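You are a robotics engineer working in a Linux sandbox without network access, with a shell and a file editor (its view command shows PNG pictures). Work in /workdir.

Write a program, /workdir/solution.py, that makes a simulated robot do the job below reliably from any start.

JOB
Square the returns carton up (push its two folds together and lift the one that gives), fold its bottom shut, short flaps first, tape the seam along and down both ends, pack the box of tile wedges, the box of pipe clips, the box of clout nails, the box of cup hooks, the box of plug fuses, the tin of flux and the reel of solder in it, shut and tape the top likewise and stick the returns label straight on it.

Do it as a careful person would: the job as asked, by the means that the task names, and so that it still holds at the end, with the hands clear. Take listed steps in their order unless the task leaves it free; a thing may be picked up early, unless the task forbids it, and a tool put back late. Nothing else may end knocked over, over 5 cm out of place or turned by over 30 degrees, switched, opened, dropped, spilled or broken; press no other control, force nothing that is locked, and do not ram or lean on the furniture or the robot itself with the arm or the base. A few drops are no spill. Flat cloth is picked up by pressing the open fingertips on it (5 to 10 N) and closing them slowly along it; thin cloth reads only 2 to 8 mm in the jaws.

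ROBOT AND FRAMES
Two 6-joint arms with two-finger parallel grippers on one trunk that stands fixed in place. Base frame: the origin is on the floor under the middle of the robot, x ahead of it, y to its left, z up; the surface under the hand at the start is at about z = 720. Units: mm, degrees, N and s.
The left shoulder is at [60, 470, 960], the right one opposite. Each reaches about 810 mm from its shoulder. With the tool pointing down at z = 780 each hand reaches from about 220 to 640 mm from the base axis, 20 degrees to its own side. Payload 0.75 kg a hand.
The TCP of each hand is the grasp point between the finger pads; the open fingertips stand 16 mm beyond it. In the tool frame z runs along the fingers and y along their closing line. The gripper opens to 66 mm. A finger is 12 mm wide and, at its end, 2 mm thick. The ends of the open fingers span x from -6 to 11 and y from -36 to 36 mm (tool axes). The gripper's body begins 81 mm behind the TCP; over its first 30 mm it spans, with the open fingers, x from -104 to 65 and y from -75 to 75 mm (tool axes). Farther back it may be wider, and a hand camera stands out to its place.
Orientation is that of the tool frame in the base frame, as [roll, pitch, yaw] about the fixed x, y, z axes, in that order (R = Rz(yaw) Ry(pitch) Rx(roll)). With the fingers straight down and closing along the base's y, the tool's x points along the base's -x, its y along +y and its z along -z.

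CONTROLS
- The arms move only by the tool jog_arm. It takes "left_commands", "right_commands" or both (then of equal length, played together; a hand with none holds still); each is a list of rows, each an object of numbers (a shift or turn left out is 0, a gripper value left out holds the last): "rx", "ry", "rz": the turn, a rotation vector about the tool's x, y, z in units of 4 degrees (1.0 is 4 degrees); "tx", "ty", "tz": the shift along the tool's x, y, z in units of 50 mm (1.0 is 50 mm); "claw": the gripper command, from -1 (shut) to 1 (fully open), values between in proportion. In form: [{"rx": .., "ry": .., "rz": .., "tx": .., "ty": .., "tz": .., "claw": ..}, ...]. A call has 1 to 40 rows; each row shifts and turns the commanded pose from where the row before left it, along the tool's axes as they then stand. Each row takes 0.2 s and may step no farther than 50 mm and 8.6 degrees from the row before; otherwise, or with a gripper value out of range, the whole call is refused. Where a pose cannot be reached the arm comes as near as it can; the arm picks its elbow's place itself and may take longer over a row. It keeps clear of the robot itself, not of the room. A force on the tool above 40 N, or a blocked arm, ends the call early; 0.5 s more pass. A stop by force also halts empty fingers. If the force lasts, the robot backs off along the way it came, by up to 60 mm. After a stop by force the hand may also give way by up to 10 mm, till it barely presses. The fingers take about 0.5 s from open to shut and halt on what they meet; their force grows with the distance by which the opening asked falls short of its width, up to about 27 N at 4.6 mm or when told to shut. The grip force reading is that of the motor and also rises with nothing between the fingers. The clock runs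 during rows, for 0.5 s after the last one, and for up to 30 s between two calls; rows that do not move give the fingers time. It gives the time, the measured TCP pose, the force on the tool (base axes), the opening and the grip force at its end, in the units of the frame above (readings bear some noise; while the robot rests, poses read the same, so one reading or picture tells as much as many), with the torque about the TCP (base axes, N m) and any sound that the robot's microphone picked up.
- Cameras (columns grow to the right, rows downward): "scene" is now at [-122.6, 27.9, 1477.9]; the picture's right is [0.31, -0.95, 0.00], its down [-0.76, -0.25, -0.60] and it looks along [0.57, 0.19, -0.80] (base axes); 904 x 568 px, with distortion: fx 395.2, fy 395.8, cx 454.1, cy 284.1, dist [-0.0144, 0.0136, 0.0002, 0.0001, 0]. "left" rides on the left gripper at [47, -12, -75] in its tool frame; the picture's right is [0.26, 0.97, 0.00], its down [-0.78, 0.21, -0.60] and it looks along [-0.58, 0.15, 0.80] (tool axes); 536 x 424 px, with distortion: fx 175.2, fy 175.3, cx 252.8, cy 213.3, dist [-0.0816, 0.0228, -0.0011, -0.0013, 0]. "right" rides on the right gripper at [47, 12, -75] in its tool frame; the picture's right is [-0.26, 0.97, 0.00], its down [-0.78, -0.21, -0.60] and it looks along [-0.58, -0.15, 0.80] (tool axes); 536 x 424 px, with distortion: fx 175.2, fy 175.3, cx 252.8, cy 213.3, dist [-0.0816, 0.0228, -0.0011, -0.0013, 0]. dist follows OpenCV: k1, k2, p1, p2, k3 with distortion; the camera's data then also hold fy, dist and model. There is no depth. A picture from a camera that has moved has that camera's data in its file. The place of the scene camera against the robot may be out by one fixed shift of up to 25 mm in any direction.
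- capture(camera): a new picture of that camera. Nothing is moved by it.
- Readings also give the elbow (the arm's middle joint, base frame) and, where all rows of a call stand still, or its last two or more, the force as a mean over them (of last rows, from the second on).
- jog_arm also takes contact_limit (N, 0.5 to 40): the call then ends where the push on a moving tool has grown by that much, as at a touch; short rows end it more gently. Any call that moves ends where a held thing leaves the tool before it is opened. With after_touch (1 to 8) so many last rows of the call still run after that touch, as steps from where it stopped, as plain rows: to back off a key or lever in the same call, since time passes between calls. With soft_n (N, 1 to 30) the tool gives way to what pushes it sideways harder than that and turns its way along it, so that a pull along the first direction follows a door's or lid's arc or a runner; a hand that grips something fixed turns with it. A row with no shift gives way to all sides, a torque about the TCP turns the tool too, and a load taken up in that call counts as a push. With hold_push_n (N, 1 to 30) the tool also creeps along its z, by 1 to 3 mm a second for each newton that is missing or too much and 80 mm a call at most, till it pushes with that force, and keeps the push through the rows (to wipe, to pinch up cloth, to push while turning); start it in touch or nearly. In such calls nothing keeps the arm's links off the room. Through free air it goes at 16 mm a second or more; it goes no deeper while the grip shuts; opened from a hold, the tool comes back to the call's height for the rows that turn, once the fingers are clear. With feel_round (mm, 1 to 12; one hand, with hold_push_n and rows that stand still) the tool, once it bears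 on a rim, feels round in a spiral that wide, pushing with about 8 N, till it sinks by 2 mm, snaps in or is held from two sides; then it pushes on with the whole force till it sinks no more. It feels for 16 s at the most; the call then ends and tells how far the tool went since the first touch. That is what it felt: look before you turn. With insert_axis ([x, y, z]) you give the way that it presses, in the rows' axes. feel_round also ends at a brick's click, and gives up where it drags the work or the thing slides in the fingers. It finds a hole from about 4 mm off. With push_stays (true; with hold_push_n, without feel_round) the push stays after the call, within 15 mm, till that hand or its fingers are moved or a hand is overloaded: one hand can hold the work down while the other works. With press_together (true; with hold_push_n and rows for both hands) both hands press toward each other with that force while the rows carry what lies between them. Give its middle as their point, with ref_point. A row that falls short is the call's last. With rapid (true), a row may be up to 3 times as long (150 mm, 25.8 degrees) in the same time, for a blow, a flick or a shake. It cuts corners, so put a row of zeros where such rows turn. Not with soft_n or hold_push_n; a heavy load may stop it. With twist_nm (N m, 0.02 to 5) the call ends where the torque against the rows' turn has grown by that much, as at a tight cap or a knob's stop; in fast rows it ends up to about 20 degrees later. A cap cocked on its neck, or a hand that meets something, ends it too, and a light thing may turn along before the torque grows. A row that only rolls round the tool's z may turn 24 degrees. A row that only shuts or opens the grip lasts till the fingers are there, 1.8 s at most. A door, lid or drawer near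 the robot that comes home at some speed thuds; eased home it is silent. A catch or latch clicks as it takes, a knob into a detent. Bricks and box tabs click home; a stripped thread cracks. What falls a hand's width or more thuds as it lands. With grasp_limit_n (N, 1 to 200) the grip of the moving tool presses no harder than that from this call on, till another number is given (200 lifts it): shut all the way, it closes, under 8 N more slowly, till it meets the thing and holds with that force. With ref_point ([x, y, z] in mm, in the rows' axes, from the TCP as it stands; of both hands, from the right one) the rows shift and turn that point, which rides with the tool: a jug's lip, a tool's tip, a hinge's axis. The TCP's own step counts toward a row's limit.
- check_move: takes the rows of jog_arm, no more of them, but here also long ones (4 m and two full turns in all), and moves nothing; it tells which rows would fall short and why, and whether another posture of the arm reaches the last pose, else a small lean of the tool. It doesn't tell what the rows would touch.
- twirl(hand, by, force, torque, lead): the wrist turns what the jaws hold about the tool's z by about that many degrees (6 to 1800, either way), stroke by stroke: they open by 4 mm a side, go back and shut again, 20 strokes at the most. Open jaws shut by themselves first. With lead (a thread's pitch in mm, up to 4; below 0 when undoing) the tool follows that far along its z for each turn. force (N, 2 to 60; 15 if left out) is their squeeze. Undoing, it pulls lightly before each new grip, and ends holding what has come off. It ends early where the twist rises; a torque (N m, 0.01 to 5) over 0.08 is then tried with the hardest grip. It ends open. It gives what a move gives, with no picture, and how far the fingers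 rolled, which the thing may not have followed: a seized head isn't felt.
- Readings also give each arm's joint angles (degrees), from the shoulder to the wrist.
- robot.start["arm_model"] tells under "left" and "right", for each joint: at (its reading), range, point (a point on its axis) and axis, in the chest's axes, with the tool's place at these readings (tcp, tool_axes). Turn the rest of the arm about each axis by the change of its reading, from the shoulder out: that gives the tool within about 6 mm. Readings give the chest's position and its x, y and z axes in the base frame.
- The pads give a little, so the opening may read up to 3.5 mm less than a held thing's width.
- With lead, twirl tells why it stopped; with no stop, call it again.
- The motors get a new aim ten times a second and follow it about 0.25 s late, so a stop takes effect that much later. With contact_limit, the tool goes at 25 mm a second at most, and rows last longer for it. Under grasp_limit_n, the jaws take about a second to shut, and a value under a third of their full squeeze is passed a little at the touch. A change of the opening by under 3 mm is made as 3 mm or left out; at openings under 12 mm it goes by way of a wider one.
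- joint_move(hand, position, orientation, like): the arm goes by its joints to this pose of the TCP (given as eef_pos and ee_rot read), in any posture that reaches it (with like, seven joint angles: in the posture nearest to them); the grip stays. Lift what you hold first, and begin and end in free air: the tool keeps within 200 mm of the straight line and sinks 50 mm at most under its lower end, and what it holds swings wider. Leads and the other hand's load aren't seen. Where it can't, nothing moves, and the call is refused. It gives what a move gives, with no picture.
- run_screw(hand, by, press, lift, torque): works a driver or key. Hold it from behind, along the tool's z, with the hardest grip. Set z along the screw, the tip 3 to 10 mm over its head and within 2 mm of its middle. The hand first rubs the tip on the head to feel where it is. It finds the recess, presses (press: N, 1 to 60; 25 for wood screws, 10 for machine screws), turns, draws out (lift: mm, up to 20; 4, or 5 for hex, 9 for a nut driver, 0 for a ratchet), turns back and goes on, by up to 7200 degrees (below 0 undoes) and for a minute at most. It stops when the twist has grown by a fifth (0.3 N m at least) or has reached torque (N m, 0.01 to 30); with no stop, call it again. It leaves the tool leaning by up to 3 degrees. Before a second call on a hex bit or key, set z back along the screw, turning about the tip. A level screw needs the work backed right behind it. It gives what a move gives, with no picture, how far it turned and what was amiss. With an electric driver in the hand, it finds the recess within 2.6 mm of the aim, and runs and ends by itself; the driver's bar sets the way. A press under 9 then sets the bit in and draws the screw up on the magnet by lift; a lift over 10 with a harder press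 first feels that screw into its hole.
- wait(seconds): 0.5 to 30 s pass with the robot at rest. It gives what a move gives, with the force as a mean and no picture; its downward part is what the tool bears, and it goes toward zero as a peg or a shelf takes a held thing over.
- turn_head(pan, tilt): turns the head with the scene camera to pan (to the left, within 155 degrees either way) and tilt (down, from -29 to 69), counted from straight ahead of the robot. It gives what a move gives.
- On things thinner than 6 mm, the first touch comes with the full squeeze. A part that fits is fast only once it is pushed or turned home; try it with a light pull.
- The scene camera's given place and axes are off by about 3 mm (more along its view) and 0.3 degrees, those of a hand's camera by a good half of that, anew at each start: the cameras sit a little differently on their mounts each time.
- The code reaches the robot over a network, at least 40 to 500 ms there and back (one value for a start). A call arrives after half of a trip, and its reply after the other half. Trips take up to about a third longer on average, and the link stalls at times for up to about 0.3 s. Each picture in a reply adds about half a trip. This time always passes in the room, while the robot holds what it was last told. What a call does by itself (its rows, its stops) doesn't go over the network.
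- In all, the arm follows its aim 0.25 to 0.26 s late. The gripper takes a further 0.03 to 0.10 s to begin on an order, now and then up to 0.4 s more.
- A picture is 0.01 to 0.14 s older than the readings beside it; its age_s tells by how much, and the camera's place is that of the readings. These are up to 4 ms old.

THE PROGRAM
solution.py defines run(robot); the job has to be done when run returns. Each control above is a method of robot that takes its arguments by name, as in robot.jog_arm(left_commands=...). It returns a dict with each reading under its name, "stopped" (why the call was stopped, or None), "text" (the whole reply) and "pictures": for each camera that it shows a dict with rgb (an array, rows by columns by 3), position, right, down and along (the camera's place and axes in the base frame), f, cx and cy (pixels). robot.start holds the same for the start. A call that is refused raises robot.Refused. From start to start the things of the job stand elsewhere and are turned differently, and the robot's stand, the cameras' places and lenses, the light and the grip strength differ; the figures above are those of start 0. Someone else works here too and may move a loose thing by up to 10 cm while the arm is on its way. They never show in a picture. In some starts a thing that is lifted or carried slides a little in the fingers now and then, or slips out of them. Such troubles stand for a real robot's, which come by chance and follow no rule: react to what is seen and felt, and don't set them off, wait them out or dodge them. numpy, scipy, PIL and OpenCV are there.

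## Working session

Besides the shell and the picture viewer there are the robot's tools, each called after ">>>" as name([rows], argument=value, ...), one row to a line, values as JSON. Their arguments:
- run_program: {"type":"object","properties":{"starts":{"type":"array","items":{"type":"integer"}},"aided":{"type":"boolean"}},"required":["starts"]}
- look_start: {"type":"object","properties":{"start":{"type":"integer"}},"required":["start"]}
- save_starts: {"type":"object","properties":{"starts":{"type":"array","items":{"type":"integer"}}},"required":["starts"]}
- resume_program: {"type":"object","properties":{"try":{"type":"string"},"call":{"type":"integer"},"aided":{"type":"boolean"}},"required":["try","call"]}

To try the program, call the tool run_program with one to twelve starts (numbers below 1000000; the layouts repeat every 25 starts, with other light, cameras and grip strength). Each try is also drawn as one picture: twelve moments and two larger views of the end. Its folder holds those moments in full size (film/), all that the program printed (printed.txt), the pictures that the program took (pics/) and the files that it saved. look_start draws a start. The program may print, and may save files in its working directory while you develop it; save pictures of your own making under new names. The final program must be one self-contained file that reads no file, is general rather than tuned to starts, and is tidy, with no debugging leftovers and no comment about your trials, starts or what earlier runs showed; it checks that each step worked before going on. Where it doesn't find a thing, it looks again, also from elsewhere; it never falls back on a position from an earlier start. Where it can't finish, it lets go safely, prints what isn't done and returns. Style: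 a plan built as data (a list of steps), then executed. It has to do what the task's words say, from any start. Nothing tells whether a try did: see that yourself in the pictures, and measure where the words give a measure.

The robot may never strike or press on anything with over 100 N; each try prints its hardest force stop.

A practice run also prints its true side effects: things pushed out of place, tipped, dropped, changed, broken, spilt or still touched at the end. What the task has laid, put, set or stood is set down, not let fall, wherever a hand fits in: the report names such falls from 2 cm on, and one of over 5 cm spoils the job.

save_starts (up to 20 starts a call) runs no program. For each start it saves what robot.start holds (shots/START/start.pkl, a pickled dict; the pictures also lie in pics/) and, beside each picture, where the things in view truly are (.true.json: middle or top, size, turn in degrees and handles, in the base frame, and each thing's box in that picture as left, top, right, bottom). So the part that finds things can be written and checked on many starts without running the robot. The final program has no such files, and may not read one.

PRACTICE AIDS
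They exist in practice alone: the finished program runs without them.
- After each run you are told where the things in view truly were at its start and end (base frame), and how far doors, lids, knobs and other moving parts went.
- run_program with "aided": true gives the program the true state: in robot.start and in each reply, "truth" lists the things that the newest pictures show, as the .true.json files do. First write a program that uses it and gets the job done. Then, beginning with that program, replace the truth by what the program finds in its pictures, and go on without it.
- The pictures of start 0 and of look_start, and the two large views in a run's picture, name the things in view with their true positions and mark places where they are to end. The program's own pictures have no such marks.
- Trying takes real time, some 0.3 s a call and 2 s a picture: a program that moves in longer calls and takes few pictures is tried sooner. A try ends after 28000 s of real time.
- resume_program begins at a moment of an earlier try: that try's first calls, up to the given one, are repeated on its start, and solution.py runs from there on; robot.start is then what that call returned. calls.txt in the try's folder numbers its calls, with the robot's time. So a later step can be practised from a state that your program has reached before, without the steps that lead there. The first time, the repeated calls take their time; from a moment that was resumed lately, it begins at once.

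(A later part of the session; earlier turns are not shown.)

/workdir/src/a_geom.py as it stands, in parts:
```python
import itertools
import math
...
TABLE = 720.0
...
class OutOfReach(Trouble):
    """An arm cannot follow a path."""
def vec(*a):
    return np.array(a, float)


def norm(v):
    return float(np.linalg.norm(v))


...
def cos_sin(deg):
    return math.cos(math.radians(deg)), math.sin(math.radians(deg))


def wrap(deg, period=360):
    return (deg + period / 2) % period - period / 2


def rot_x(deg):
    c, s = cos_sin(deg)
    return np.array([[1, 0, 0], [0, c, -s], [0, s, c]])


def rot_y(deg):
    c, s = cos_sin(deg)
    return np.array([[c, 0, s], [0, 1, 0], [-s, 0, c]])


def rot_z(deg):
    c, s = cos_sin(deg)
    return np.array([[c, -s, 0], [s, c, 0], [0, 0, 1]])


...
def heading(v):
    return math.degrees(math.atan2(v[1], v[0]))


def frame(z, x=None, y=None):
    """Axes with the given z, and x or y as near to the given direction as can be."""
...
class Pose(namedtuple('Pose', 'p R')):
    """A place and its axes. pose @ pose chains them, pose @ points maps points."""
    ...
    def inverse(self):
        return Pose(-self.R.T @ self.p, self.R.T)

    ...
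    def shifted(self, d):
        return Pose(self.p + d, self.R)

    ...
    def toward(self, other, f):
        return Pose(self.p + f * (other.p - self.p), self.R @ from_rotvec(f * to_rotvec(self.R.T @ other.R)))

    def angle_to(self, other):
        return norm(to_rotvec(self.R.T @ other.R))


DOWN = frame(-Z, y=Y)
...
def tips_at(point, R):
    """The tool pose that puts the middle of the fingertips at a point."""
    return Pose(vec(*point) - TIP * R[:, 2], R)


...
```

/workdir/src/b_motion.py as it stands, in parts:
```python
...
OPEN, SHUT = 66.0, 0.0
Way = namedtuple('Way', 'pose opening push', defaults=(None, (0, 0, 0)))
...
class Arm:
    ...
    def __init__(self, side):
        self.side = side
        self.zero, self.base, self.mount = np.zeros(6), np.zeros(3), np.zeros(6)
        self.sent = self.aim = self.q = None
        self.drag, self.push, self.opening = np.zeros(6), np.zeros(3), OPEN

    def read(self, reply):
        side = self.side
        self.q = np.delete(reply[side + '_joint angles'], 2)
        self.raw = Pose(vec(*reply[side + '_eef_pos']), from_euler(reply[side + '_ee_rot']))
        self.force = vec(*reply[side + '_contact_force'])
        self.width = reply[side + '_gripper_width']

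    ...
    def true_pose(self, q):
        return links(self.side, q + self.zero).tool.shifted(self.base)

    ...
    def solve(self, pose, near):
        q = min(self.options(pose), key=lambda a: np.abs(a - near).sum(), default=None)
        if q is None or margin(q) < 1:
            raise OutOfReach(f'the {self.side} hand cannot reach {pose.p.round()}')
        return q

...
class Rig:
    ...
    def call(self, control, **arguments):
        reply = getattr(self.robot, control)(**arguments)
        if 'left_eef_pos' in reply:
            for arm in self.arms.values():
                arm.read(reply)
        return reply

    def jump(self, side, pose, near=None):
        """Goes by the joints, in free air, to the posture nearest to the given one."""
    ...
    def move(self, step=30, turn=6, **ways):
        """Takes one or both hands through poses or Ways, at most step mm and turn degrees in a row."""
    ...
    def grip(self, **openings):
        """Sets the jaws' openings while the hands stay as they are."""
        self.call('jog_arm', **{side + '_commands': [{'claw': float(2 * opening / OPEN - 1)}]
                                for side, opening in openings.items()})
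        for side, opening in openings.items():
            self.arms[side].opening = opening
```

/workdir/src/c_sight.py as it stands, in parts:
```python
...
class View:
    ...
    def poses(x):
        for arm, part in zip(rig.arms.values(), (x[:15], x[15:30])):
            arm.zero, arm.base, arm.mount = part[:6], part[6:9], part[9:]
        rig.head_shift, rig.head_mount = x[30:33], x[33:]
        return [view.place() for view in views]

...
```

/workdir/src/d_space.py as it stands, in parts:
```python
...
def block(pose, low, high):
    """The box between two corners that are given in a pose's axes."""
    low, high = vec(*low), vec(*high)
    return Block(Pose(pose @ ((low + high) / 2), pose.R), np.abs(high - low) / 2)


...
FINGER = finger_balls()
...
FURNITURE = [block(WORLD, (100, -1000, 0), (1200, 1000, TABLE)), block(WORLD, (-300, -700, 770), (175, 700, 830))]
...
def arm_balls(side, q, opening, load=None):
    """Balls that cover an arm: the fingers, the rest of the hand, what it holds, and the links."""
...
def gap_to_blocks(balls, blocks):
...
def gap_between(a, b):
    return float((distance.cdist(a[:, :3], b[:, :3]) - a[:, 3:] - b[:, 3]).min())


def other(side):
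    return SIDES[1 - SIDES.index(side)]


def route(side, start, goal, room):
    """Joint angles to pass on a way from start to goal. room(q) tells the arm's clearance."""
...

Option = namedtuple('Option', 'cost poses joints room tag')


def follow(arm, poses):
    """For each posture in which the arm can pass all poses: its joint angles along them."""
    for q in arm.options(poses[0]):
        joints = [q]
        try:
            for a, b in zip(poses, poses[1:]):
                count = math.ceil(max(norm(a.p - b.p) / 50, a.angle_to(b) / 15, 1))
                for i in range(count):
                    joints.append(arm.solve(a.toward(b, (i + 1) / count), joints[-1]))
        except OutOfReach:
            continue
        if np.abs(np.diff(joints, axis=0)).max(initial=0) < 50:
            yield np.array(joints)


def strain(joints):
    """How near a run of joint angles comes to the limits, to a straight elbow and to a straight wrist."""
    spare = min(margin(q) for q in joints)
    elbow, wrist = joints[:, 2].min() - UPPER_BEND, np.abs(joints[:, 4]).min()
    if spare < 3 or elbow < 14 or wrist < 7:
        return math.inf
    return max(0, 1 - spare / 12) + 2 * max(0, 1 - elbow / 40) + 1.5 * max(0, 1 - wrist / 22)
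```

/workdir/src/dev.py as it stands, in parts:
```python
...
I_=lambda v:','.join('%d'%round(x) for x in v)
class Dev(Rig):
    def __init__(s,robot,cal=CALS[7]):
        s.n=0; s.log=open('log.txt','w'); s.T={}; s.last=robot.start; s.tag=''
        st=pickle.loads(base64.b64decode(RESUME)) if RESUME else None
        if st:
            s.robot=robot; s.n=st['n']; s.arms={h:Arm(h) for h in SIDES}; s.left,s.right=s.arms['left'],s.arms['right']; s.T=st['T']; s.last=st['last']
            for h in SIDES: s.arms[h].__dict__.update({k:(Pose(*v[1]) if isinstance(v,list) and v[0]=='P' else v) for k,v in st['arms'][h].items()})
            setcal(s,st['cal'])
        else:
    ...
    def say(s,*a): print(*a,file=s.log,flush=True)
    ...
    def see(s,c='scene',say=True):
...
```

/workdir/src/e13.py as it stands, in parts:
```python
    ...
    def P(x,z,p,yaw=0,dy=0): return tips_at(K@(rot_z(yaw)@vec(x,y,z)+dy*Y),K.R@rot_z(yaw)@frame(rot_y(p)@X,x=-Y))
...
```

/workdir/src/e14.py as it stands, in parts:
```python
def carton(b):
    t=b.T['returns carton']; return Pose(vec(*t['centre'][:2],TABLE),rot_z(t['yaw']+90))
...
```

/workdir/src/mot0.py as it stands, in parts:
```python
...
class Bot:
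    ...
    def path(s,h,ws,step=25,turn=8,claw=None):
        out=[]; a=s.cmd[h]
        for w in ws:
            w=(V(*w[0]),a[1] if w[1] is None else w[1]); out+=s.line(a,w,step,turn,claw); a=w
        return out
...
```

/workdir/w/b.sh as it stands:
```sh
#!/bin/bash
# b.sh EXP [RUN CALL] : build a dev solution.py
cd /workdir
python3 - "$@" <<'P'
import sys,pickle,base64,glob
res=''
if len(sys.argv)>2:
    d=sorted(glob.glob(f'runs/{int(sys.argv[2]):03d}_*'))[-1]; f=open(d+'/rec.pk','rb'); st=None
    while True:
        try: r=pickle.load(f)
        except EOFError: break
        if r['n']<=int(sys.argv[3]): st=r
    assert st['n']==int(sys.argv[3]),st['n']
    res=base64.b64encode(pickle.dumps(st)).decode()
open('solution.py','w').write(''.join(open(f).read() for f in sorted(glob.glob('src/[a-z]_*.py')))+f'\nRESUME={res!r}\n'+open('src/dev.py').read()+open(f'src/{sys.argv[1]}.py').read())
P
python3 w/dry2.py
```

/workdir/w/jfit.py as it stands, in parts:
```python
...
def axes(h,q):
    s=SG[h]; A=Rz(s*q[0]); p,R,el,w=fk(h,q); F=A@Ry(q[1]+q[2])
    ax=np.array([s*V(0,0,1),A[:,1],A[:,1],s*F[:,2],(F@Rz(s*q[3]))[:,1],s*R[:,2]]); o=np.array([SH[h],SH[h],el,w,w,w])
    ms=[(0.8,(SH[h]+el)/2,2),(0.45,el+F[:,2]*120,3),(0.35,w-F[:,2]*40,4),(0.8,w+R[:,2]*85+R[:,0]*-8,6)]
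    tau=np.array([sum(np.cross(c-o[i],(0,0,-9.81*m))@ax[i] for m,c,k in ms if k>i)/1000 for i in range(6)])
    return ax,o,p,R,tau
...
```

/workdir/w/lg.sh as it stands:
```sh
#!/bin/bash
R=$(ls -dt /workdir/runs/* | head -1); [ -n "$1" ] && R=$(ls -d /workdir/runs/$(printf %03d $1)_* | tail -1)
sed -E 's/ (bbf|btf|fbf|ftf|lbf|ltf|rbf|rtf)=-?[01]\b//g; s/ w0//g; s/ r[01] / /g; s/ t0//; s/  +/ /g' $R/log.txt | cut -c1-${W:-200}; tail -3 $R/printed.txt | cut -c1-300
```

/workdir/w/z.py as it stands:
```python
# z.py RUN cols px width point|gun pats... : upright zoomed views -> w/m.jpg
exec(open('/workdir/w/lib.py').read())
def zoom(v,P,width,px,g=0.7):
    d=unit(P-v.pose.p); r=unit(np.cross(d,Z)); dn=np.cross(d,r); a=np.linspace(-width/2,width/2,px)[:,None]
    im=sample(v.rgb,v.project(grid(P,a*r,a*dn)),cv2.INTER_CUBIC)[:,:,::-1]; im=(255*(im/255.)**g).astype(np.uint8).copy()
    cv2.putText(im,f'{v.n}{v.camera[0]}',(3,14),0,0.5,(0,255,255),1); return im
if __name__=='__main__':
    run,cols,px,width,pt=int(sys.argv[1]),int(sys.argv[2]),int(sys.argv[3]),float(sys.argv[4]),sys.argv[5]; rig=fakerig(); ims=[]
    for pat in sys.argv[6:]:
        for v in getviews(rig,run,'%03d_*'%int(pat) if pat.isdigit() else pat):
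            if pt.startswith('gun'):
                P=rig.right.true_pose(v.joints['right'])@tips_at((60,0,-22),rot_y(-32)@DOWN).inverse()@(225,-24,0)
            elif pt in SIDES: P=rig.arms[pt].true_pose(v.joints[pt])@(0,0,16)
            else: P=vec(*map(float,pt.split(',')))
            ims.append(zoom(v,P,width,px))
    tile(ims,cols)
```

View /workdir/w/m.jpg

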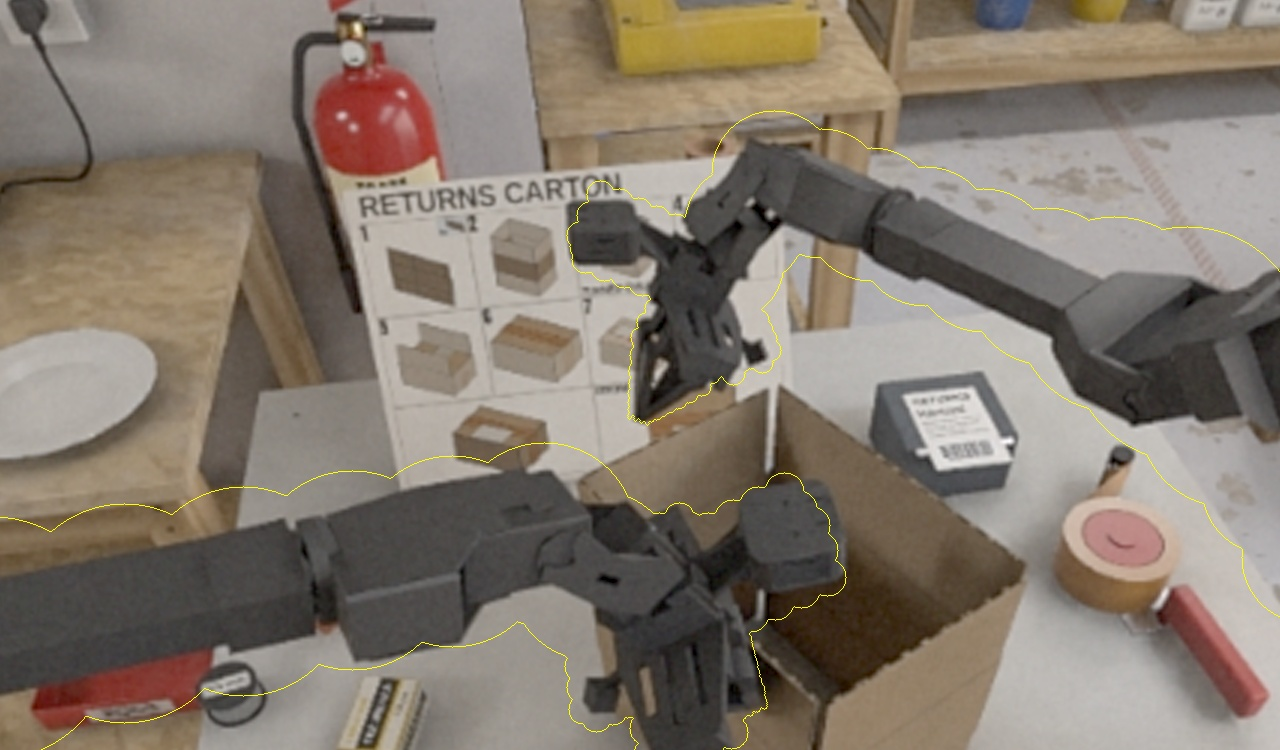

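```bash
cd /workdir; python3 - <<'P'
s=open('src/d_space.py').read()
s=s.replace("Option = namedtuple('Option', 'cost poses joints room tag')\n\n\n","")
s=s.replace('''    """For each posture in which the arm can pass all poses: its joint angles along them."""
    for q in arm.options(poses[0]):
        joints = [q]
        try:
            for a, b in zip(poses, poses[1:]):
                count = math.ceil(max(norm(a.p - b.p) / 50, a.angle_to(b) / 15, 1))
                for i in range(count):
                    joints.append(arm.solve(a.toward(b, (i + 1) / count), joints[-1]))
        except OutOfReach:
            continue
        if np.abs(np.diff(joints, axis=0)).max(initial=0) < 50:
            yield np.array(joints)
''','''    """For each posture in which the arm can pass all poses: joint angles on the way, and the pose each leads to."""
    between = [(poses[0], 0)]
    for i, (a, b) in enumerate(zip(poses, poses[1:])):
        count = math.ceil(max(norm(a.p - b.p) / 50, a.angle_to(b) / 15, 1))
        between += [(a.toward(b, k / count), i + 1) for k in range(1, count)] + [(b, i + 1)]
    for q in arm.options(poses[0]):
        joints = [q]
        try:
            for pose, _ in between:
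                joints.append(arm.solve(pose, joints[-1]))
        except OutOfReach:
            continue
        if np.abs(np.diff(joints, axis=0)).max() < 50:
            yield np.array(joints[1:]), [i for _, i in between]
''')
s+='''

Stage = namedtuple('Stage', 'way avoid touch', defaults=((),))
Option = namedtuple('Option', 'cost side ways joints stages room tag')


class Pilot(Rig):
    """The robot, with a sense of the room that its arms need."""

    def balls(self, side, q=None, opening=None):
        arm = self.arms[side]
        balls = arm_balls(side, (arm.aim if q is None else q) + arm.zero, arm.opening if opening is None else opening,
                          arm.load)
        return balls + (*arm.base, 0)

    def options(self, side, paths, want=12, count=1, stay=False, beside=True):
        """The best of some paths, each given as (cost, stages, tag).

        In a stage the whole arm keeps clear of the blocks to avoid, and all but the fingers of those to touch.
        With stay the arm keeps its present posture, with beside it keeps clear of the other arm as that stands."""
        arm, partner = self.arms[side], self.balls(other(side))
        queue = [(cost, i, stages, tag, None) for i, (cost, stages, tag) in enumerate(paths)]
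        heapq.heapify(queue)
        found, serial = [], itertools.count(len(queue))
        while queue and (len(found) < count or queue[0][0] < found[count - 1].cost):
            cost, _, stages, tag, run = heapq.heappop(queue)
            if run is None:
                for run in follow(arm, [s.way.pose for s in stages]):
                    same = abs(run[0][0][3] - arm.aim[3]) < 90 and run[0][0][4] * arm.aim[4] > 0
                    if strain(run[0]) < math.inf and (same or not stay):
                        heapq.heappush(queue, (cost + strain(run[0]) + 0.3 * (not same), next(serial), stages, tag, run))
                continue
            room = want
            for q, i in sorted(zip(*run), key=lambda pair: (pair[1] * 0.618 + 0.5) % 1):
                balls = self.balls(side, q, stages[i].way.opening)
                body = balls[2 * len(FINGER):]
                room = min(room, gap_to_blocks(balls, stages[i].avoid), gap_to_blocks(body, [*stages[i].touch, *FURNITURE]),
                           gap_between(balls, partner) - 12 if beside else want)
                if room < 0:
                    break
            else:
                cost += 4 * (1 - room / want) ** 2
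                found.append(Option(cost, side, [s.way for s in stages], *run, room, tag))
                found.sort(key=lambda option: option.cost)
        if not found:
            raise OutOfReach(f'the {side} hand finds no pose for the work')
        return found[:count]

    def choose(self, side, paths, **how):
        return self.options(side, paths, **how)[0]

    def choose_both(self, left, right, want=12):
        """The best pair of paths that the hands can pass side by side, stage by stage."""
        pairs = itertools.product(self.options('left', left, want, 12, beside=False),
                                  self.options('right', right, want, 12, beside=False))
        for pair in sorted(pairs, key=lambda pair: pair[0].cost + pair[1].cost):
            ends = [{i: q for q, i in zip(o.joints, o.stages)} for o in pair]
            if all(gap_between(*(self.balls(o.side, e[i], o.ways[i].opening) for o, e in zip(pair, ends))) > 15
                   for i in ends[0].keys() & ends[1].keys()):
                return pair
        raise OutOfReach('the hands find no room side by side')

    def travel(self, side, goal, blocks):
        """Takes an arm through free air to the given joint angles."""
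        arm, partner = self.arms[side], self.balls(other(side))

        def room(q):
            balls = self.balls(side, q)
            return min(gap_to_blocks(balls, [*blocks, *FURNITURE]), gap_between(balls, partner) - 10)

        for q in route(side, arm.aim, goal, room):
            self.jump(side, arm.true_pose(q), q)

    def approach(self, option, blocks):
        """Brings a hand to the beginning of its path."""
        side, opening = option.side, option.ways[0].opening
        self.travel(side, option.joints[0], blocks)
        if opening is not None and opening != self.arms[side].opening:
            self.grip(**{side: opening})
'''
open('src/d_space.py','w').write(s)
s=open('src/a_geom.py').read().replace('import itertools','import heapq\nimport itertools'); open('src/a_geom.py','w').write(s)
s=open('src/b_motion.py').read().replace("self.sent = self.aim = self.q = None","self.sent = self.aim = self.q = self.load = None"); open('src/b_motion.py','w').write(s)
s=open('src/dev.py').read().replace('class Dev(Rig)','class Dev(Pilot)'); open('src/dev.py','w').write(s)
P
cat > src/e_carton.py <<'E'


# ---------------------------------------------------------------- the carton

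HALF_LENGTH, HALF_WIDTH, BOARD, FLAP = 122.0, 87.0, 4.0, 86.0
SHORT, LONG = (0, 180), (90, -90)


class Carton:
    """The standing carton. Its pose lies on the table under its middle, with x along the seam.

    An upper flap is named by the heading of its wall in those axes. Its fold is 0 upright and 90 shut."""

    def __init__(self, pose, top):
        self.pose, self.top = pose, top
        self.folds = dict.fromkeys(SHORT + LONG, 0.0)

    def hinge(self, flap):
        """Axes in the middle of a flap's crease: x outward, z up."""
        out, height = (HALF_LENGTH, self.top - 6) if flap in SHORT else (HALF_WIDTH, self.top - 2)
        return self.pose @ Pose(rot_z(flap) @ vec(out, 0, height), rot_z(flap))

    def flap(self, flap, fold):
        """Axes of a folded flap: x out of its outer face, z from the crease to its edge."""
        return self.hinge(flap) @ Pose(np.zeros(3), rot_y(-fold))

    def flap_block(self, flap, fold=None):
        half = HALF_WIDTH - 4 if flap in SHORT else HALF_LENGTH - 1
        return block(self.flap(flap, self.folds[flap] if fold is None else fold), (-2, -half, 0), (2, half, FLAP))

    def walls(self):
        return [block(self.hinge(flap), (-2, -half, -self.top), (2, half, 0))
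                for flaps, half in ((SHORT, HALF_WIDTH), (LONG, HALF_LENGTH)) for flap in flaps]

    def blocks(self, but=()):
        return self.walls() + [self.flap_block(flap) for flap in self.folds if flap not in but]

    def hull(self):
        reach = max(FLAP * max(cos_sin(fold)[0], 0) for fold in self.folds.values())
        return block(self.pose, (-HALF_LENGTH - 2, -HALF_WIDTH - 2, 0), (HALF_LENGTH + 2, HALF_WIDTH + 2, self.top + reach))
E
cat > src/e15.py <<'E'
def parts(b):
    for n,t in b.T.items():
        if t['seen']==b.n and 'flap' in n: b.say('     ',n[15:],I_(t['pivot']),t['axis'],t['now'])
def standing(b,which='bottom',top=189):
    cs=[];ys=[]
    for n,d in(('front',87),('back',87),('left',122),('right',122)):
        t=b.T.get(f'returns carton {n} {which} flap')
        if t and t['seen']==b.n:
            a=vec(*t['axis']); inward=np.cross(a,Z); cs.append(vec(*t['pivot'])+inward*d); ys.append(heading(a)+(90 if d>100 else 0))
    if not cs: return None
    c=np.mean(cs,0); y=ys[0]+np.mean(wrap(np.array(ys)-ys[0],180))
    return Pose(vec(c[0],c[1],TABLE),rot_z(wrap(y-b.seam,180)+b.seam))
def update(b,C):
    b.see(); C.pose=standing(b) or C.pose; b.say('      C',I_(C.pose.p),'%.1f'%heading(C.pose.R[:,0]))
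def pushes(C,flap,folds,r,F=2,leans=(0,10,20,30,45),sides=(0,),rolls=(0,90,180,270)):
    H=C.hinge(flap); avoid=C.blocks(but=[flap])
    for lean,sd,roll in itertools.product(leans,sides,rolls):
        R=H.R@rot_x(sd)@rot_y(lean)@DOWN@rot_z(roll)
        st=[Stage(Way(tips_at(C.flap(flap,0)@(g,0,r),R),SHUT),avoid+[C.flap_block(flap,0)]) for g in(40,20)]
        st+=[Stage(Way(tips_at(C.flap(flap,a)@(4,0,r),R),SHUT,-F*C.flap(flap,a).R[:,0]),avoid,[C.flap_block(flap,a)]) for a in folds]
        yield abs(sd)/60+0.3*(roll%180!=0),st,(lean,sd,roll)
def experiment(b):
    b.seam=90
    R=lambda a:rot_z(a)@rot_y(-3.4)@rot_z(-90)@frame(-Z,x=-Y)
    b.move(step=15,right=[tips_at((390,-167,1020),R(0)),tips_at((415,-150,1010),R(45)),tips_at((437,-100,1000),R(90))])
    b.move(step=8,right=Way(tips_at((437,-100,964),R(90)),None,vec(0,0,-2)))
    b.grip(right=30); b.move(right=tips_at((430,-130,1025),R(90)))
    C=Carton(Pose(vec(350,-100,TABLE),rot_z(90)),189); update(b,C)
    A=(0,15,30,45,60,75,90,105,120,135)
    l,r=b.choose_both(pushes(C,0,A,50,sides=(-15,0,15)),pushes(C,180,A,50,sides=(-15,0,15))); b.say(l.tag,l.room,l.cost,r.tag,r.room,r.cost)
    b.approach(r,[C.hull()]); b.approach(l,[C.hull()]); update(b,C)
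    M=lambda i,j,st=1,**k:b.move(left=l.ways[i:j:st],right=r.ways[i:j:st],**k)
    M(1,2,step=10)
    for i,j in((2,5),(5,9)): M(i,j,step=6); update(b,C)
    M(8,1,-1,step=10); update(b,C)
    M(2,11,step=10); update(b,C); M(10,1,-1,step=10); update(b,C)
    M(2,11,step=10); b.call('wait',seconds=10); update(b,C); M(10,1,-1,step=10); update(b,C)
    M(2,12,step=10); b.call('wait',seconds=10); update(b,C); M(11,-13,-1,step=10); update(b,C)
    b.call('wait',seconds=20); update(b,C)
E
time w/b.sh e15 29 38; grep -n '^(' w/dry/log.txt
```

```text
dry ok
7:(20, 0, 0) 1.3322843702823244 3.161115465458966 (10, 0, 180) 5.662080212623984 1.1158118675336794
real	0m1.990s
user	0m1.965s
sys	0m0.213s
```

>>> resume_program(try="runs/029_start7", call=38, aided=true)

```text
start 7: the program ran to its end; ended at 179 s after 34 calls; force stops 0; side effects: none; picture: runs/031_start7/film.png
truly, at the start (base frame, mm): returns carton middle [390.0, -75.0, 722.0], turned -90.0 degrees; box of tile wedges middle [391.0, 173.0, 738.0], turned -16.0 degrees; returns carton inside top [345.0, -75.0, 808.0], turned -90.0 degrees; box of pipe clips middle [247.0, 144.0, 737.0], turned -10.0 degrees; box of clout nails middle [556.0, 247.0, 736.0], turned 45.0 degrees; box of cup hooks middle [244.0, 295.0, 734.0], turned -54.0 degrees; box of plug fuses middle [572.0, -89.0, 731.0], turned -177.0 degrees; tin of flux middle [621.0, 72.0, 737.0], turned -66.0 degrees; reel of solder middle [452.0, 312.0, 734.0], turned -78.0 degrees; returns label middle [615.0, -395.0, 795.0], turned -90.0 degrees; returns carton front bottom flap middle [296.0, -75.0, 722.0], turned to 0.0 degrees (shut 90.0, open 0.0); returns carton left bottom flap middle [300.0, -40.0, 729.0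], turned to 0.0 degrees (shut 90.0, open 0.0); returns carton left wall middle [390.0, -40.0, 729.0], turned to 2.0 degrees (shut 90.0, open 0.0); returns carton back bottom flap middle [296.0, -245.0, 732.0], turned to 0.0 degrees (shut 90.0, open 0.0); returns carton back wall middle [390.0, -245.0, 732.0], turned to 178.0 degrees (shut 90.0, open 0.0); returns carton left top flap middle [480.0, -40.0, 729.0], turned to 0.0 degrees (shut 90.0, open 0.0)
truly, at the end (base frame, mm): returns carton middle [265.0, -94.0, 856.0], turned -89.0 degrees; box of tile wedges middle [393.0, 177.0, 738.0], turned -15.0 degrees; returns carton inside top [352.0, -92.0, 901.0], turned -89.0 degrees; box of pipe clips middle [247.0, 144.0, 737.0], turned -10.0 degrees; box of clout nails middle [556.0, 247.0, 736.0], turned 45.0 degrees; box of cup hooks middle [244.0, 295.0, 734.0], turned -54.0 degrees; box of plug fuses middle [572.0, -89.0, 731.0], turned -177.0 degrees; tin of flux middle [621.0, 72.0, 737.0], turned -66.0 degrees; reel of solder middle [452.0, 312.0, 734.0], turned -78.0 degrees; returns label middle [615.0, -395.0, 795.0], turned -90.0 degrees; returns carton right bottom flap middle [356.0, -174.0, 907.0], turned to 85.1 degrees (shut 90.0, open 0.0); returns carton left bottom flap middle [349.0, -16.0, 910.0], turned to 81.4 degrees (shut 90.0, open 0.0); returns carton right wall middle [355.0, -217.0, 856.0], turned to 87.7 degrees (shut 90.0, open 0.0); returns carton left wall middle [349.0, 27.0, 856.0], turned to 87.7 degrees (shut 90.0, open 0.0); returns carton front bottom flap middle [264.0, -94.0, 950.0], turned to -1.4 degrees (shut 90.0, open 0.0); returns carton back bottom flap middle [440.0, -96.0, 950.0], turned to -1.4 degrees (shut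 90.0, open 0.0)
truly, parts that move: returns carton front bottom flap turns from 90 (shut) to 0 (open) degrees: 0 at the start, -1.5 to 1.2 on the way, -1.4 at the end; returns carton left bottom flap turns from 90 (shut) to 0 (open) degrees: 0 at the start, 0 to 134.2 on the way, 81.4 at the end; returns carton left wall turns from 90 (shut) to 0 (open) degrees: 2 at the start, 2 to 87.8 on the way, 87.7 at the end; returns carton back bottom flap turns from 90 (shut) to 0 (open) degrees: 0 at the start, -2.5 to 0 on the way, -1.4 at the end; returns carton back wall turns from 90 (shut) to 0 (open) degrees: 178 at the start, 91.9 to 178 on the way, 92.3 at the end; returns carton left top flap turns from 90 (shut) to 0 (open) degrees: 0 at the start, 0 to 0 on the way, -0 at the end; returns carton right bottom flap turns from 90 (shut) to 0 (open) degrees: -0 at the start, -0 to 140.4 on the way, 85.1 at the end; returns carton right wall turns from 90 (shut) to 0 (open) degrees: 88.1 at the start, 86.6 to 88.1 on the way, 87.7 at the end
```

```bash
cd /workdir; w/lg.sh; python3 w/z.py 31 4 320 480 350,-100,900 '*scene'
```

```text
39 R 436,-99,1016 e -1,2,0 F -6,-5,-3 w2
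40 R 437,-101,975 e 0,0,-5 F 6,5,1 w2
41 grip R 437,-101,974 e 0,0,-6 F 7,6,1 w30
42 R 431,-133,1043 e 1,-2,2 F 1,1,-2 w30
 [43s] C 265,-90,856 y-90 t90 bw=92 rw=88
 C 352,-93,720 89.4
(20, 0, 0) 1.3322843702822027 3.161115465459038 (10, 0, 180) 5.662080212624037 1.1158118675336606
44 jump R 422,-241,1038 e 0,-1,0 F 5,3,1 w30
45 jump R 391,-312,997 e 0,0,0 F 4,2,1 w30
46 jump R 350,-258,969 e -1,0,0 F 4,2,-1 w30
47 grip R 350,-257,969 e -1,0,0 F 3,1,-1
48 jump L 353,75,968 e -1,0,0 F -2,3,0
 [49s] C 265,-90,856 y-90 t90 lw=88 rw=88
 C 352,-93,720 89.4
50 L 353,55,969 e -1,0,1 F -3,4,-2 R 352,-237,969 e 1,0,0 F -3,-2,0
51 L 362,20,963 e 9,7,0 F -2,9,1 R 356,-204,963 e 5,-8,-1 F -3,-8,2
 [52s] C 266,-94,856 y-89 t90 lbf=26 lw=88 rbf=25 rw=88
 C 352,-96,720 90.0
53 L 362,-10,927 e 9,5,5 F 0,4,9 R 358,-174,927 e 6,-7,4 F 0,-5,13
 [54s] C 266,-94,856 y-89 t90 bbf=-2 lbf=81 lw=88 rbf=83 rw=88
 C 353,-96,720 90.0
55 L 350,36,969 e -4,-3,1 F 4,-5,0 R 350,-219,968 e 0,2,-1 F 4,3,-1
 [56s] C 261,-92,856 y-88 t90 bbf=-2 lbf=42 lw=87 rbf=43 rw=87
 C 348,-94,720 90.6
57 L 352,-11,898 e -1,0,2 F 1,-3,4 R 352,-172,899 e 1,0,1 F 0,0,6
 [58s] C 264,-94,856 y-88 t90 bbf=-2 bw=92 lbf=117 lw=88 rbf=124 rw=88
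 C 351,-96,720 90.2
59 L 350,36,970 e -4,-3,2 F 4,-5,0 R 348,-220,969 e -3,2,1 F 4,2,0
 [60s] C 264,-94,856 y-89 t90 bbf=-2 fbf=-2 lbf=62 lw=88 rbf=65 rw=88
 C 351,-95,720 90.3
61 L 351,-12,895 e -1,-1,-1 F 1,-3,4 R 353,-172,899 e 2,1,1 F 1,0,5
 [63s] C 266,-94,856 y-89 t90 bbf=-2 bw=92 lbf=122 lw=88 rbf=125 rw=88
 C 352,-96,720 89.6
64 L 349,35,969 e -4,-3,1 F 3,-5,0 R 351,-219,970 e 0,3,1 F 4,3,-1
 [65s] C 265,-94,856 y-89 t90 bbf=-2 lbf=73 lw=88 rbf=76 rw=88
 C 352,-95,720 90.0
66 L 349,-6,885 e -4,-2,-1 F 3,-6,2 R 350,-176,887 e -1,3,1 F -1,3,4
 [68s] C 265,-94,856 y-89 t90 lbf=134 lw=88 rbf=140 rw=88
 C 352,-95,720 88.9
69 L 353,74,968 e -1,0,0 F 4,-2,1 R 351,-259,968 e 1,-2,0 F 4,3,-1
 [70s] C 265,-94,856 y-89 t90 lbf=81 lw=88 rbf=85 rw=88
 C 352,-95,720 90.3
 [72s] C 265,-94,856 y-89 t90 lbf=81 lw=88 rbf=85 rw=88
 C 352,-95,720 90.3
(960, 1280, 3)
```

View /workdir/w/m.jpg

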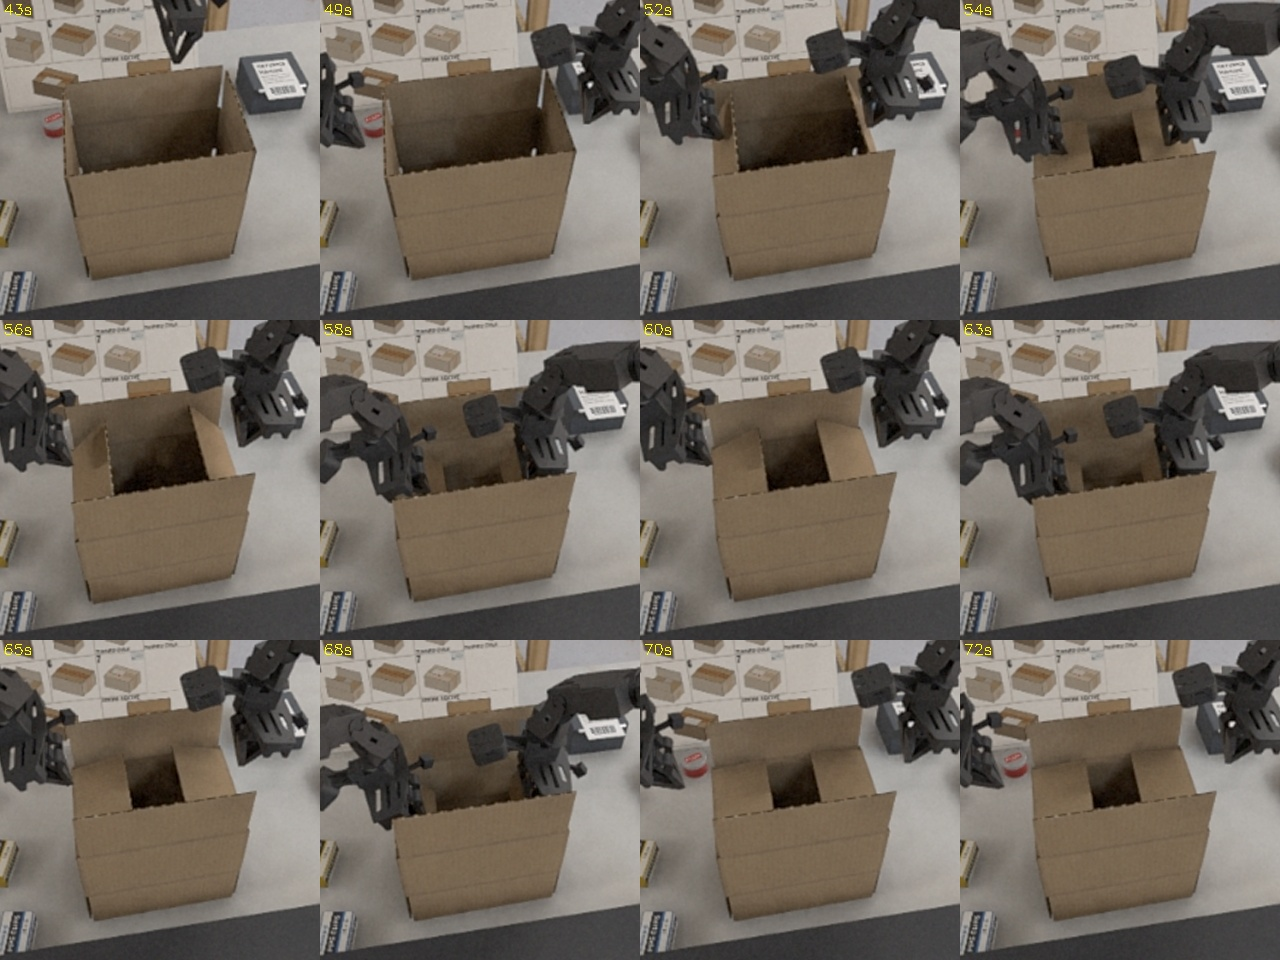

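```bash
cd /workdir
python3 - <<'P'
s=open('/workdir/src/e15.py').read()
s=s[:s.index('def experiment')]
s=s.replace("-F*C.flap(flap,a).R[:,0]","-(F(a) if callable(F) else F)*C.flap(flap,a).R[:,0]")
open('/workdir/src/x1.py','w').write(s)
open('/workdir/src/e16.py','w').write(s+'''def experiment(b):
    b.seam=135
    R=lambda a:rot_z(a)@rot_y(-3.4)@rot_z(-90)@frame(-Z,x=-Y)
    b.move(step=15,right=[tips_at((390,-167,1020),R(0)),tips_at((318,-152,1005),R(-45))])
    b.move(step=8,right=Way(tips_at((318,-152,964),R(-45)),None,vec(0,0,-2)))
    b.grip(right=30); b.move(right=tips_at((318,-160,1040),R(-45)))
    C=Carton(Pose(vec(380,-90,TABLE),rot_z(135)),189); update(b,C)
    A=(0,15,30,45,60,75,90,105,120,135); F=lambda a:np.interp(a,(0,15,90,135),(1,8,7,5))
    l,r=b.choose_both(pushes(C,0,A,50,F,sides=(-15,0,15)),pushes(C,180,A,50,F,sides=(-15,0,15))); b.say(l.tag,l.room,l.cost,r.tag,r.room,r.cost)
    b.approach(r,[C.hull()]); b.approach(l,[C.hull()])
    M=lambda i,j,st=1,**k:b.move(left=[w if st>0 else Way(w.pose) for w in l.ways[i:j:st]],right=[w if st>0 else Way(w.pose) for w in r.ways[i:j:st]],**k)
    M(1,2,step=10); M(2,12,step=6); b.call('wait',seconds=30); update(b,C); M(11,-13,-1,step=10); update(b,C)
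    C.folds.update({0:90,180:90})
    A=(0,15,30,45,60,75,90); F=lambda a:np.interp(a,(0,15,90),(1,9,9))
    S=(-60,-45,-30,-15,0,15,30,45,60); ls=(-15,0,15,30,45)
    l,r=b.choose_both(pushes(C,-90,A,55,F,ls,S),pushes(C,90,A,55,F,ls,S)); b.say(l.tag,l.room,l.cost,r.tag,r.room,r.cost)
    b.approach(r,[C.hull()]); b.approach(l,[C.hull()])
    M(1,2,step=10); M(2,5,step=6); update(b,C); M(5,9,step=6); update(b,C); b.call('wait',seconds=30); update(b,C); M(8,-10,-1,step=10); update(b,C)
''')
P
time w/b.sh e16 29 38; grep -n '^(' w/dry/log.txt
```

```text
dry ok
7:(20, 0, 0) 1.332284370282271 3.1611154654589977 (10, 0, 180) 5.662080212624055 1.1158118675336541
20:(30, -30, 180) 12 0.5 (30, 0, 180) 12 0.0
real	0m4.278s
user	0m3.945s
sys	0m0.577s
```

>>> resume_program(try="runs/029_start7", call=38, aided=true)

```text
start 7: the program ran to its end; ended at 196 s after 31 calls; force stops 0; side effects: none; picture: runs/032_start7/film.png
truly, at the start (base frame, mm): returns carton middle [390.0, -75.0, 722.0], turned -90.0 degrees; box of tile wedges middle [391.0, 173.0, 738.0], turned -16.0 degrees; returns carton inside top [345.0, -75.0, 808.0], turned -90.0 degrees; box of pipe clips middle [247.0, 144.0, 737.0], turned -10.0 degrees; box of clout nails middle [556.0, 247.0, 736.0], turned 45.0 degrees; box of cup hooks middle [244.0, 295.0, 734.0], turned -54.0 degrees; box of plug fuses middle [572.0, -89.0, 731.0], turned -177.0 degrees; tin of flux middle [621.0, 72.0, 737.0], turned -66.0 degrees; reel of solder middle [452.0, 312.0, 734.0], turned -78.0 degrees; returns label middle [615.0, -395.0, 795.0], turned -90.0 degrees; returns carton front bottom flap middle [296.0, -75.0, 722.0], turned to 0.0 degrees (shut 90.0, open 0.0); returns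 carton left bottom flap middle [300.0, -40.0, 729.0], turned to 0.0 degrees (shut 90.0, open 0.0); returns carton left wall middle [390.0, -40.0, 729.0], turned to 2.0 degrees (shut 90.0, open 0.0); returns carton back bottom flap middle [296.0, -245.0, 732.0], turned to 0.0 degrees (shut 90.0, open 0.0); returns carton back wall middle [390.0, -245.0, 732.0], turned to 178.0 degrees (shut 90.0, open 0.0); returns carton left top flap middle [480.0, -40.0, 729.0], turned to 0.0 degrees (shut 90.0, open 0.0)
truly, at the end (base frame, mm): returns carton middle [453.0, -49.0, 856.0], turned 135.0 degrees; box of tile wedges middle [393.0, 177.0, 738.0], turned -15.0 degrees; box of pipe clips middle [247.0, 144.0, 737.0], turned -10.0 degrees; box of clout nails middle [556.0, 247.0, 736.0], turned 45.0 degrees; box of cup hooks middle [244.0, 295.0, 734.0], turned -54.0 degrees; box of plug fuses middle [572.0, -89.0, 731.0], turned -177.0 degrees; tin of flux middle [621.0, 72.0, 737.0], turned -66.0 degrees; reel of solder middle [452.0, 312.0, 734.0], turned -78.0 degrees; returns label middle [615.0, -395.0, 795.0], turned -90.0 degrees; returns carton front bottom flap middle [429.0, -73.0, 933.0], turned to 53.4 degrees (shut 90.0, open 0.0); returns carton back bottom flap middle [353.0, -145.0, 933.0], turned to 53.3 degrees (shut 90.0, open 0.0); returns carton back wall middle [329.0, -170.0, 856.0], turned to 90.8 degrees (shut 90.0, open 0.0); returns carton right bottom flap middle [335.0, -54.0, 905.0], turned to 88.1 degrees (shut 90.0, open 0.0); returns carton left bottom flap middle [447.0, -165.0, 904.0], turned to 89.5 degrees (shut 90.0, open 0.0); returns carton right wall middle [305.0, -23.0, 856.0], turned to 89.2 degrees (shut 90.0, open 0.0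); returns carton back top flap middle [328.0, -170.0, 763.0], turned to -0.6 degrees (shut 90.0, open 0.0)
truly, parts that move: returns carton front bottom flap turns from 90 (shut) to 0 (open) degrees: 0 at the start, -0.4 to 90.3 on the way, 53.4 at the end; returns carton left bottom flap turns from 90 (shut) to 0 (open) degrees: 0 at the start, 0 to 147 on the way, 89.5 at the end; returns carton left wall turns from 90 (shut) to 0 (open) degrees: 2 at the start, 2 to 90.1 on the way, 89.8 at the end; returns carton back bottom flap turns from 90 (shut) to 0 (open) degrees: 0 at the start, -2.6 to 90.3 on the way, 53.3 at the end; returns carton back wall turns from 90 (shut) to 0 (open) degrees: 178 at the start, 89.9 to 178 on the way, 90.8 at the end; returns carton left top flap turns from 90 (shut) to 0 (open) degrees: 0 at the start, 0 to 0 on the way, -0 at the end; returns carton right bottom flap turns from 90 (shut) to 0 (open) degrees: -0 at the start, -0 to 138.8 on the way, 88.1 at the end; returns carton right wall turns from 90 (shut) to 0 (open) degrees: 88.1 at the start, 87.6 to 90.1 on the way, 89.2 at the end
```

```bash
cd /workdir; w/lg.sh; python3 w/z.py 32 4 320 480 380,-90,900 '*scene'
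```

```text
39 R 316,-150,1018 e -2,1,-3 F 3,4,0 w2
40 R 317,-151,977 e 0,0,-3 F 0,-1,2 w2
41 grip R 317,-152,976 e 0,0,-4 F 1,1,2 w30
42 R 319,-161,1057 e 1,-2,1 F 0,1,-2 w30
 [43s] C 448,-44,856 y135 t90 bw=92 rw=88
 C 384,-103,720 134.2
(20, 0, 0) 1.3322843702820704 3.161115465459117 (10, 0, 180) 5.662080212624019 1.1158118675336663
44 jump R 363,-210,1121 e 1,-1,0 F 2,1,-2 w30
45 jump R 510,-268,1012 e 1,0,1 F -3,-2,0 w30
46 jump R 499,-221,969 e 0,0,0 F -5,-2,-2 w30
47 grip R 499,-222,969 e 0,-1,0 F -5,-2,-1
48 jump L 268,16,968 e 0,-1,0 F -1,3,-1
49 L 281,2,969 e 0,0,1 F -2,4,-1 R 485,-205,969 e 0,2,0 F 7,4,0
50 L 322,-37,884 e 0,2,-2 F 4,-7,2 R 444,-168,881 e -1,-2,-5 F 0,3,3
 [52s] C 449,-49,856 y136 t90 bw=92 lbf=147 lw=88 rbf=136 rw=88
 C 386,-109,720 133.4
53 L 269,17,967 e 1,0,-1 F 2,-5,0 R 500,-224,970 e 0,-3,1 F -6,-2,-1
 [54s] C 450,-49,856 y136 t90 lbf=90 lw=88 rbf=83 rw=88
 C 388,-109,720 134.8
(30, -30, 180) 12 0.6230681935184434 (30, 0, 180) 12 0.0
55 jump R 511,-237,1117 e 1,-3,0 F 6,2,2
56 jump R 336,-244,1028 e 0,0,0 F 2,2,1
57 jump R 291,-204,975 e -1,0,-1 F 3,3,0
58 jump L 281,48,1021 e -1,-1,0 F -3,4,-2
59 jump L 456,77,1094 e 3,3,0 F -4,4,-2
60 jump L 479,-8,974 e 1,1,0 F -6,3,-2
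61 L 461,-25,966 e -3,-2,-8 F 7,-6,2 R 305,-190,976 e -1,0,0 F -2,-2,0
62 L 435,-50,969 e 2,4,1 F 10,1,5 R 336,-160,968 e -1,-1,-3 F -7,-7,4
 [63s] C 450,-48,856 y135 t90 bbf=29 bw=90 fbf=25 lbf=90 rbf=85 rw=90
 C 389,-110,720 135.0
64 L 414,-71,923 e 3,4,0 F -2,6,17 R 358,-138,927 e -1,-1,2 F -4,-4,15
 [65s] C 452,-47,856 y135 t90 bbf=90 bw=90 fbf=90 lbf=90 lw=90 rbf=90 rw=90
 C 390,-108,720 135.0
 [67s] C 453,-47,856 y135 t90 bbf=90 bw=90 fbf=90 lbf=90 lw=90 rbf=90 rw=90
 C 391,-108,720 134.8
68 L 480,-9,974 e 1,0,0 F -6,5,-2 R 293,-204,974 e 1,0,-2 F 3,2,0
 [69s] C 453,-49,856 y135 t90 bbf=53 bw=91 fbf=53 lbf=90 rbf=88 rw=89
 C 391,-110,720 134.6
(640, 1280, 3)
```

View /workdir/w/m.jpg

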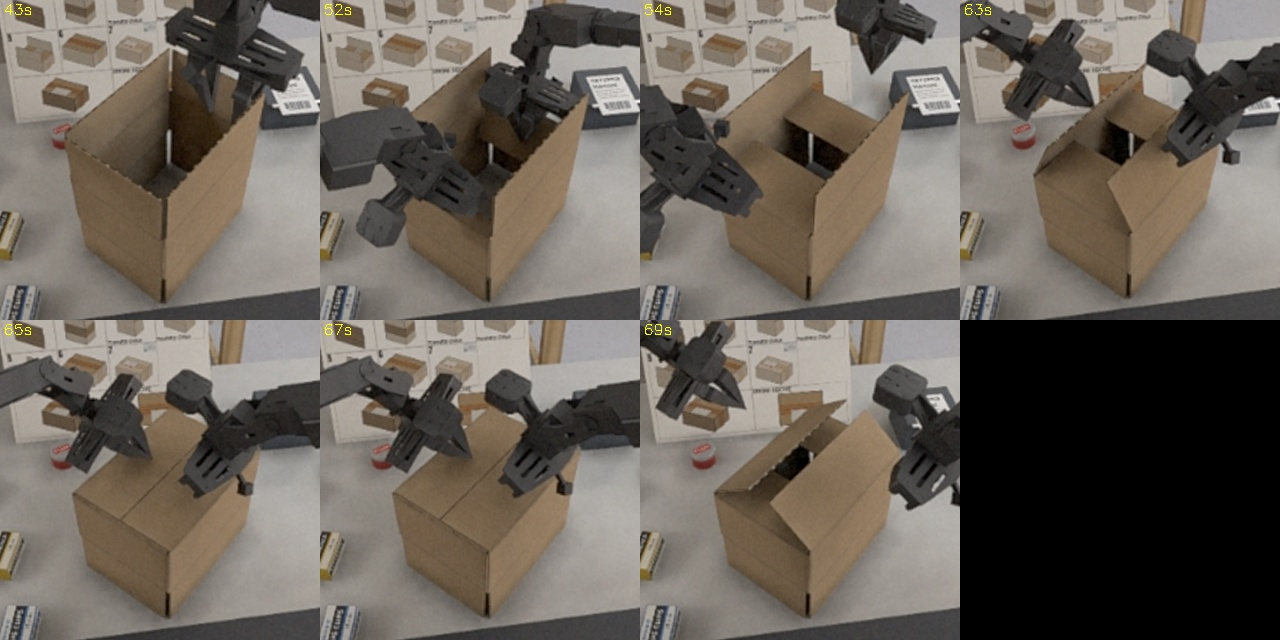

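```bash
cd /workdir
cat > src/x2.py <<'E'
ROLLER=vec(235.3,-33.5,0)
def hold(beta): return tips_at((60,0,-22),rot_y(-beta)@DOWN)
HOLD=hold(36)
GUN=np.array([[u,0,0,17] for u in range(-50,80,20)]+[[133+29*cos_sin(a)[0],25+29*cos_sin(a)[1],0,25] for a in range(0,360,30)]+[[u,-15,w,12] for u in(190,205) for w in(-17,0,17)]+[[235,-33,w,12] for w in(-17,0,17)],float)
def gun_on(C,x,z,e,y=0):
    c,s=cos_sin(e); u=-(X*c+Z*s); v=-X*s+Z*c; R=np.column_stack([u,v,np.cross(u,v)])
    return C.pose@Pose(vec(x,y,z)-R@ROLLER,R)
def W(pose,F=(0,0,0)): return Way(pose@HOLD,None,vec(0,0,4.5)+F)
def straddle(C,x,F=14):
    for lean,roll in itertools.product((20,30,45,60),(0,180)):
        R=C.pose.R@rot_y(lean)@DOWN@rot_z(roll)
        st=[Stage(Way(tips_at(C.pose@(x,0,C.top+h),R),OPEN),C.blocks()) for h in(75,)]
        st+=[Stage(Way(tips_at(C.pose@(x,0,C.top+h),R),OPEN,vec(0,0,-f)),C.walls()[:0],C.walls()) for h,f in((44,2),(20,F),(3,F))]
        yield abs(lean-45)/40,st,(lean,roll)
def gunsay(b,C):
    t=b.T.get('tape gun') or next((t for n,t in b.T.items() if 'gun' in n),None)
    if t and t['seen']==b.n: b.say('      gun h err',I_(C.pose.R.T@(vec(*t['handles'][0])-(b.right.pose@HOLD.inverse()).p)))
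E
cat src/x1.py src/x2.py > src/e17.py; cat >> src/e17.py <<'E'
def experiment(b):
    b.seam=135; b.left.load=b.right.load=None
    C=Carton(Pose(vec(391,-110,TABLE),rot_z(134.6)),189); C.folds={0:90,180:90,90:53,-90:53}
    G0=Pose(vec(332,-548,749),rot_z(5)); P=G0@hold(32)
    o=b.choose('right',[(0,[Stage(Way(P.shifted(80*Z),50),[]),Stage(Way(P,50),[])],0)]); b.approach(o,[C.hull()])
    l=b.choose('left',straddle(C,85)); b.say(l.tag,l.cost); b.approach(l,[C.hull()]); b.move(step=8,left=l.ways[1:]); update(b,C)
    b.move(step=15,right=P); b.grip(right=SHUT)
    b.move(step=15,right=[Way(P,None,vec(0,0,4.5)),Way(P.shifted(100*Z),None,vec(0,0,4.5))])
    b.move(right=[W(G0.shifted(220*Z)),W(gun_on(C,-190,240,50))]); b.see(); gunsay(b,C)
    b.move(right=W(gun_on(C,-100,215,50))); b.see('left')
    b.move(step=5,right=W(gun_on(C,-100,201,50),vec(0,0,-9))); b.see('left'); b.see(); gunsay(b,C)
    b.move(step=5,right=W(gun_on(C,-60,201,50),vec(0,0,-9))); b.see('left'); b.see()
    b.move(step=5,right=W(gun_on(C,-55,225,50))); b.see('left'); b.see()
E
time w/b.sh e17 32 69; grep -n '^(' w/dry/log.txt
```

```text
77  R 387,-545,743 e 3,-2,2 r1 F 3,2,0 w0
78 grip R 387,-545,743 e 3,-2,2 r1 F 3,2,0 w0
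79  R 391,-547,853 e 8,-4,12 r2 F 3,2,0 w0
   TROUBLE the right hand cannot reach [ 405. -442. 1004.]
79  R 391,-547,853 e 8,-4,12 r2 F 3,2,0 w0
Traceback (most recent call last):
  File "<string>", line 821, in run
  File "<string>", line 869, in experiment
  File "<string>", line 805, in move
  File "<string>", line 319, in move
  File "<string>", line 302, in trace
  File "<string>", line 243, in solve
sol.OutOfReach: the right hand cannot reach [ 405. -442. 1004.]

   [80s]

3:(45, 0) 0.0
real	0m1.402s
user	0m1.431s
sys	0m0.193s
```

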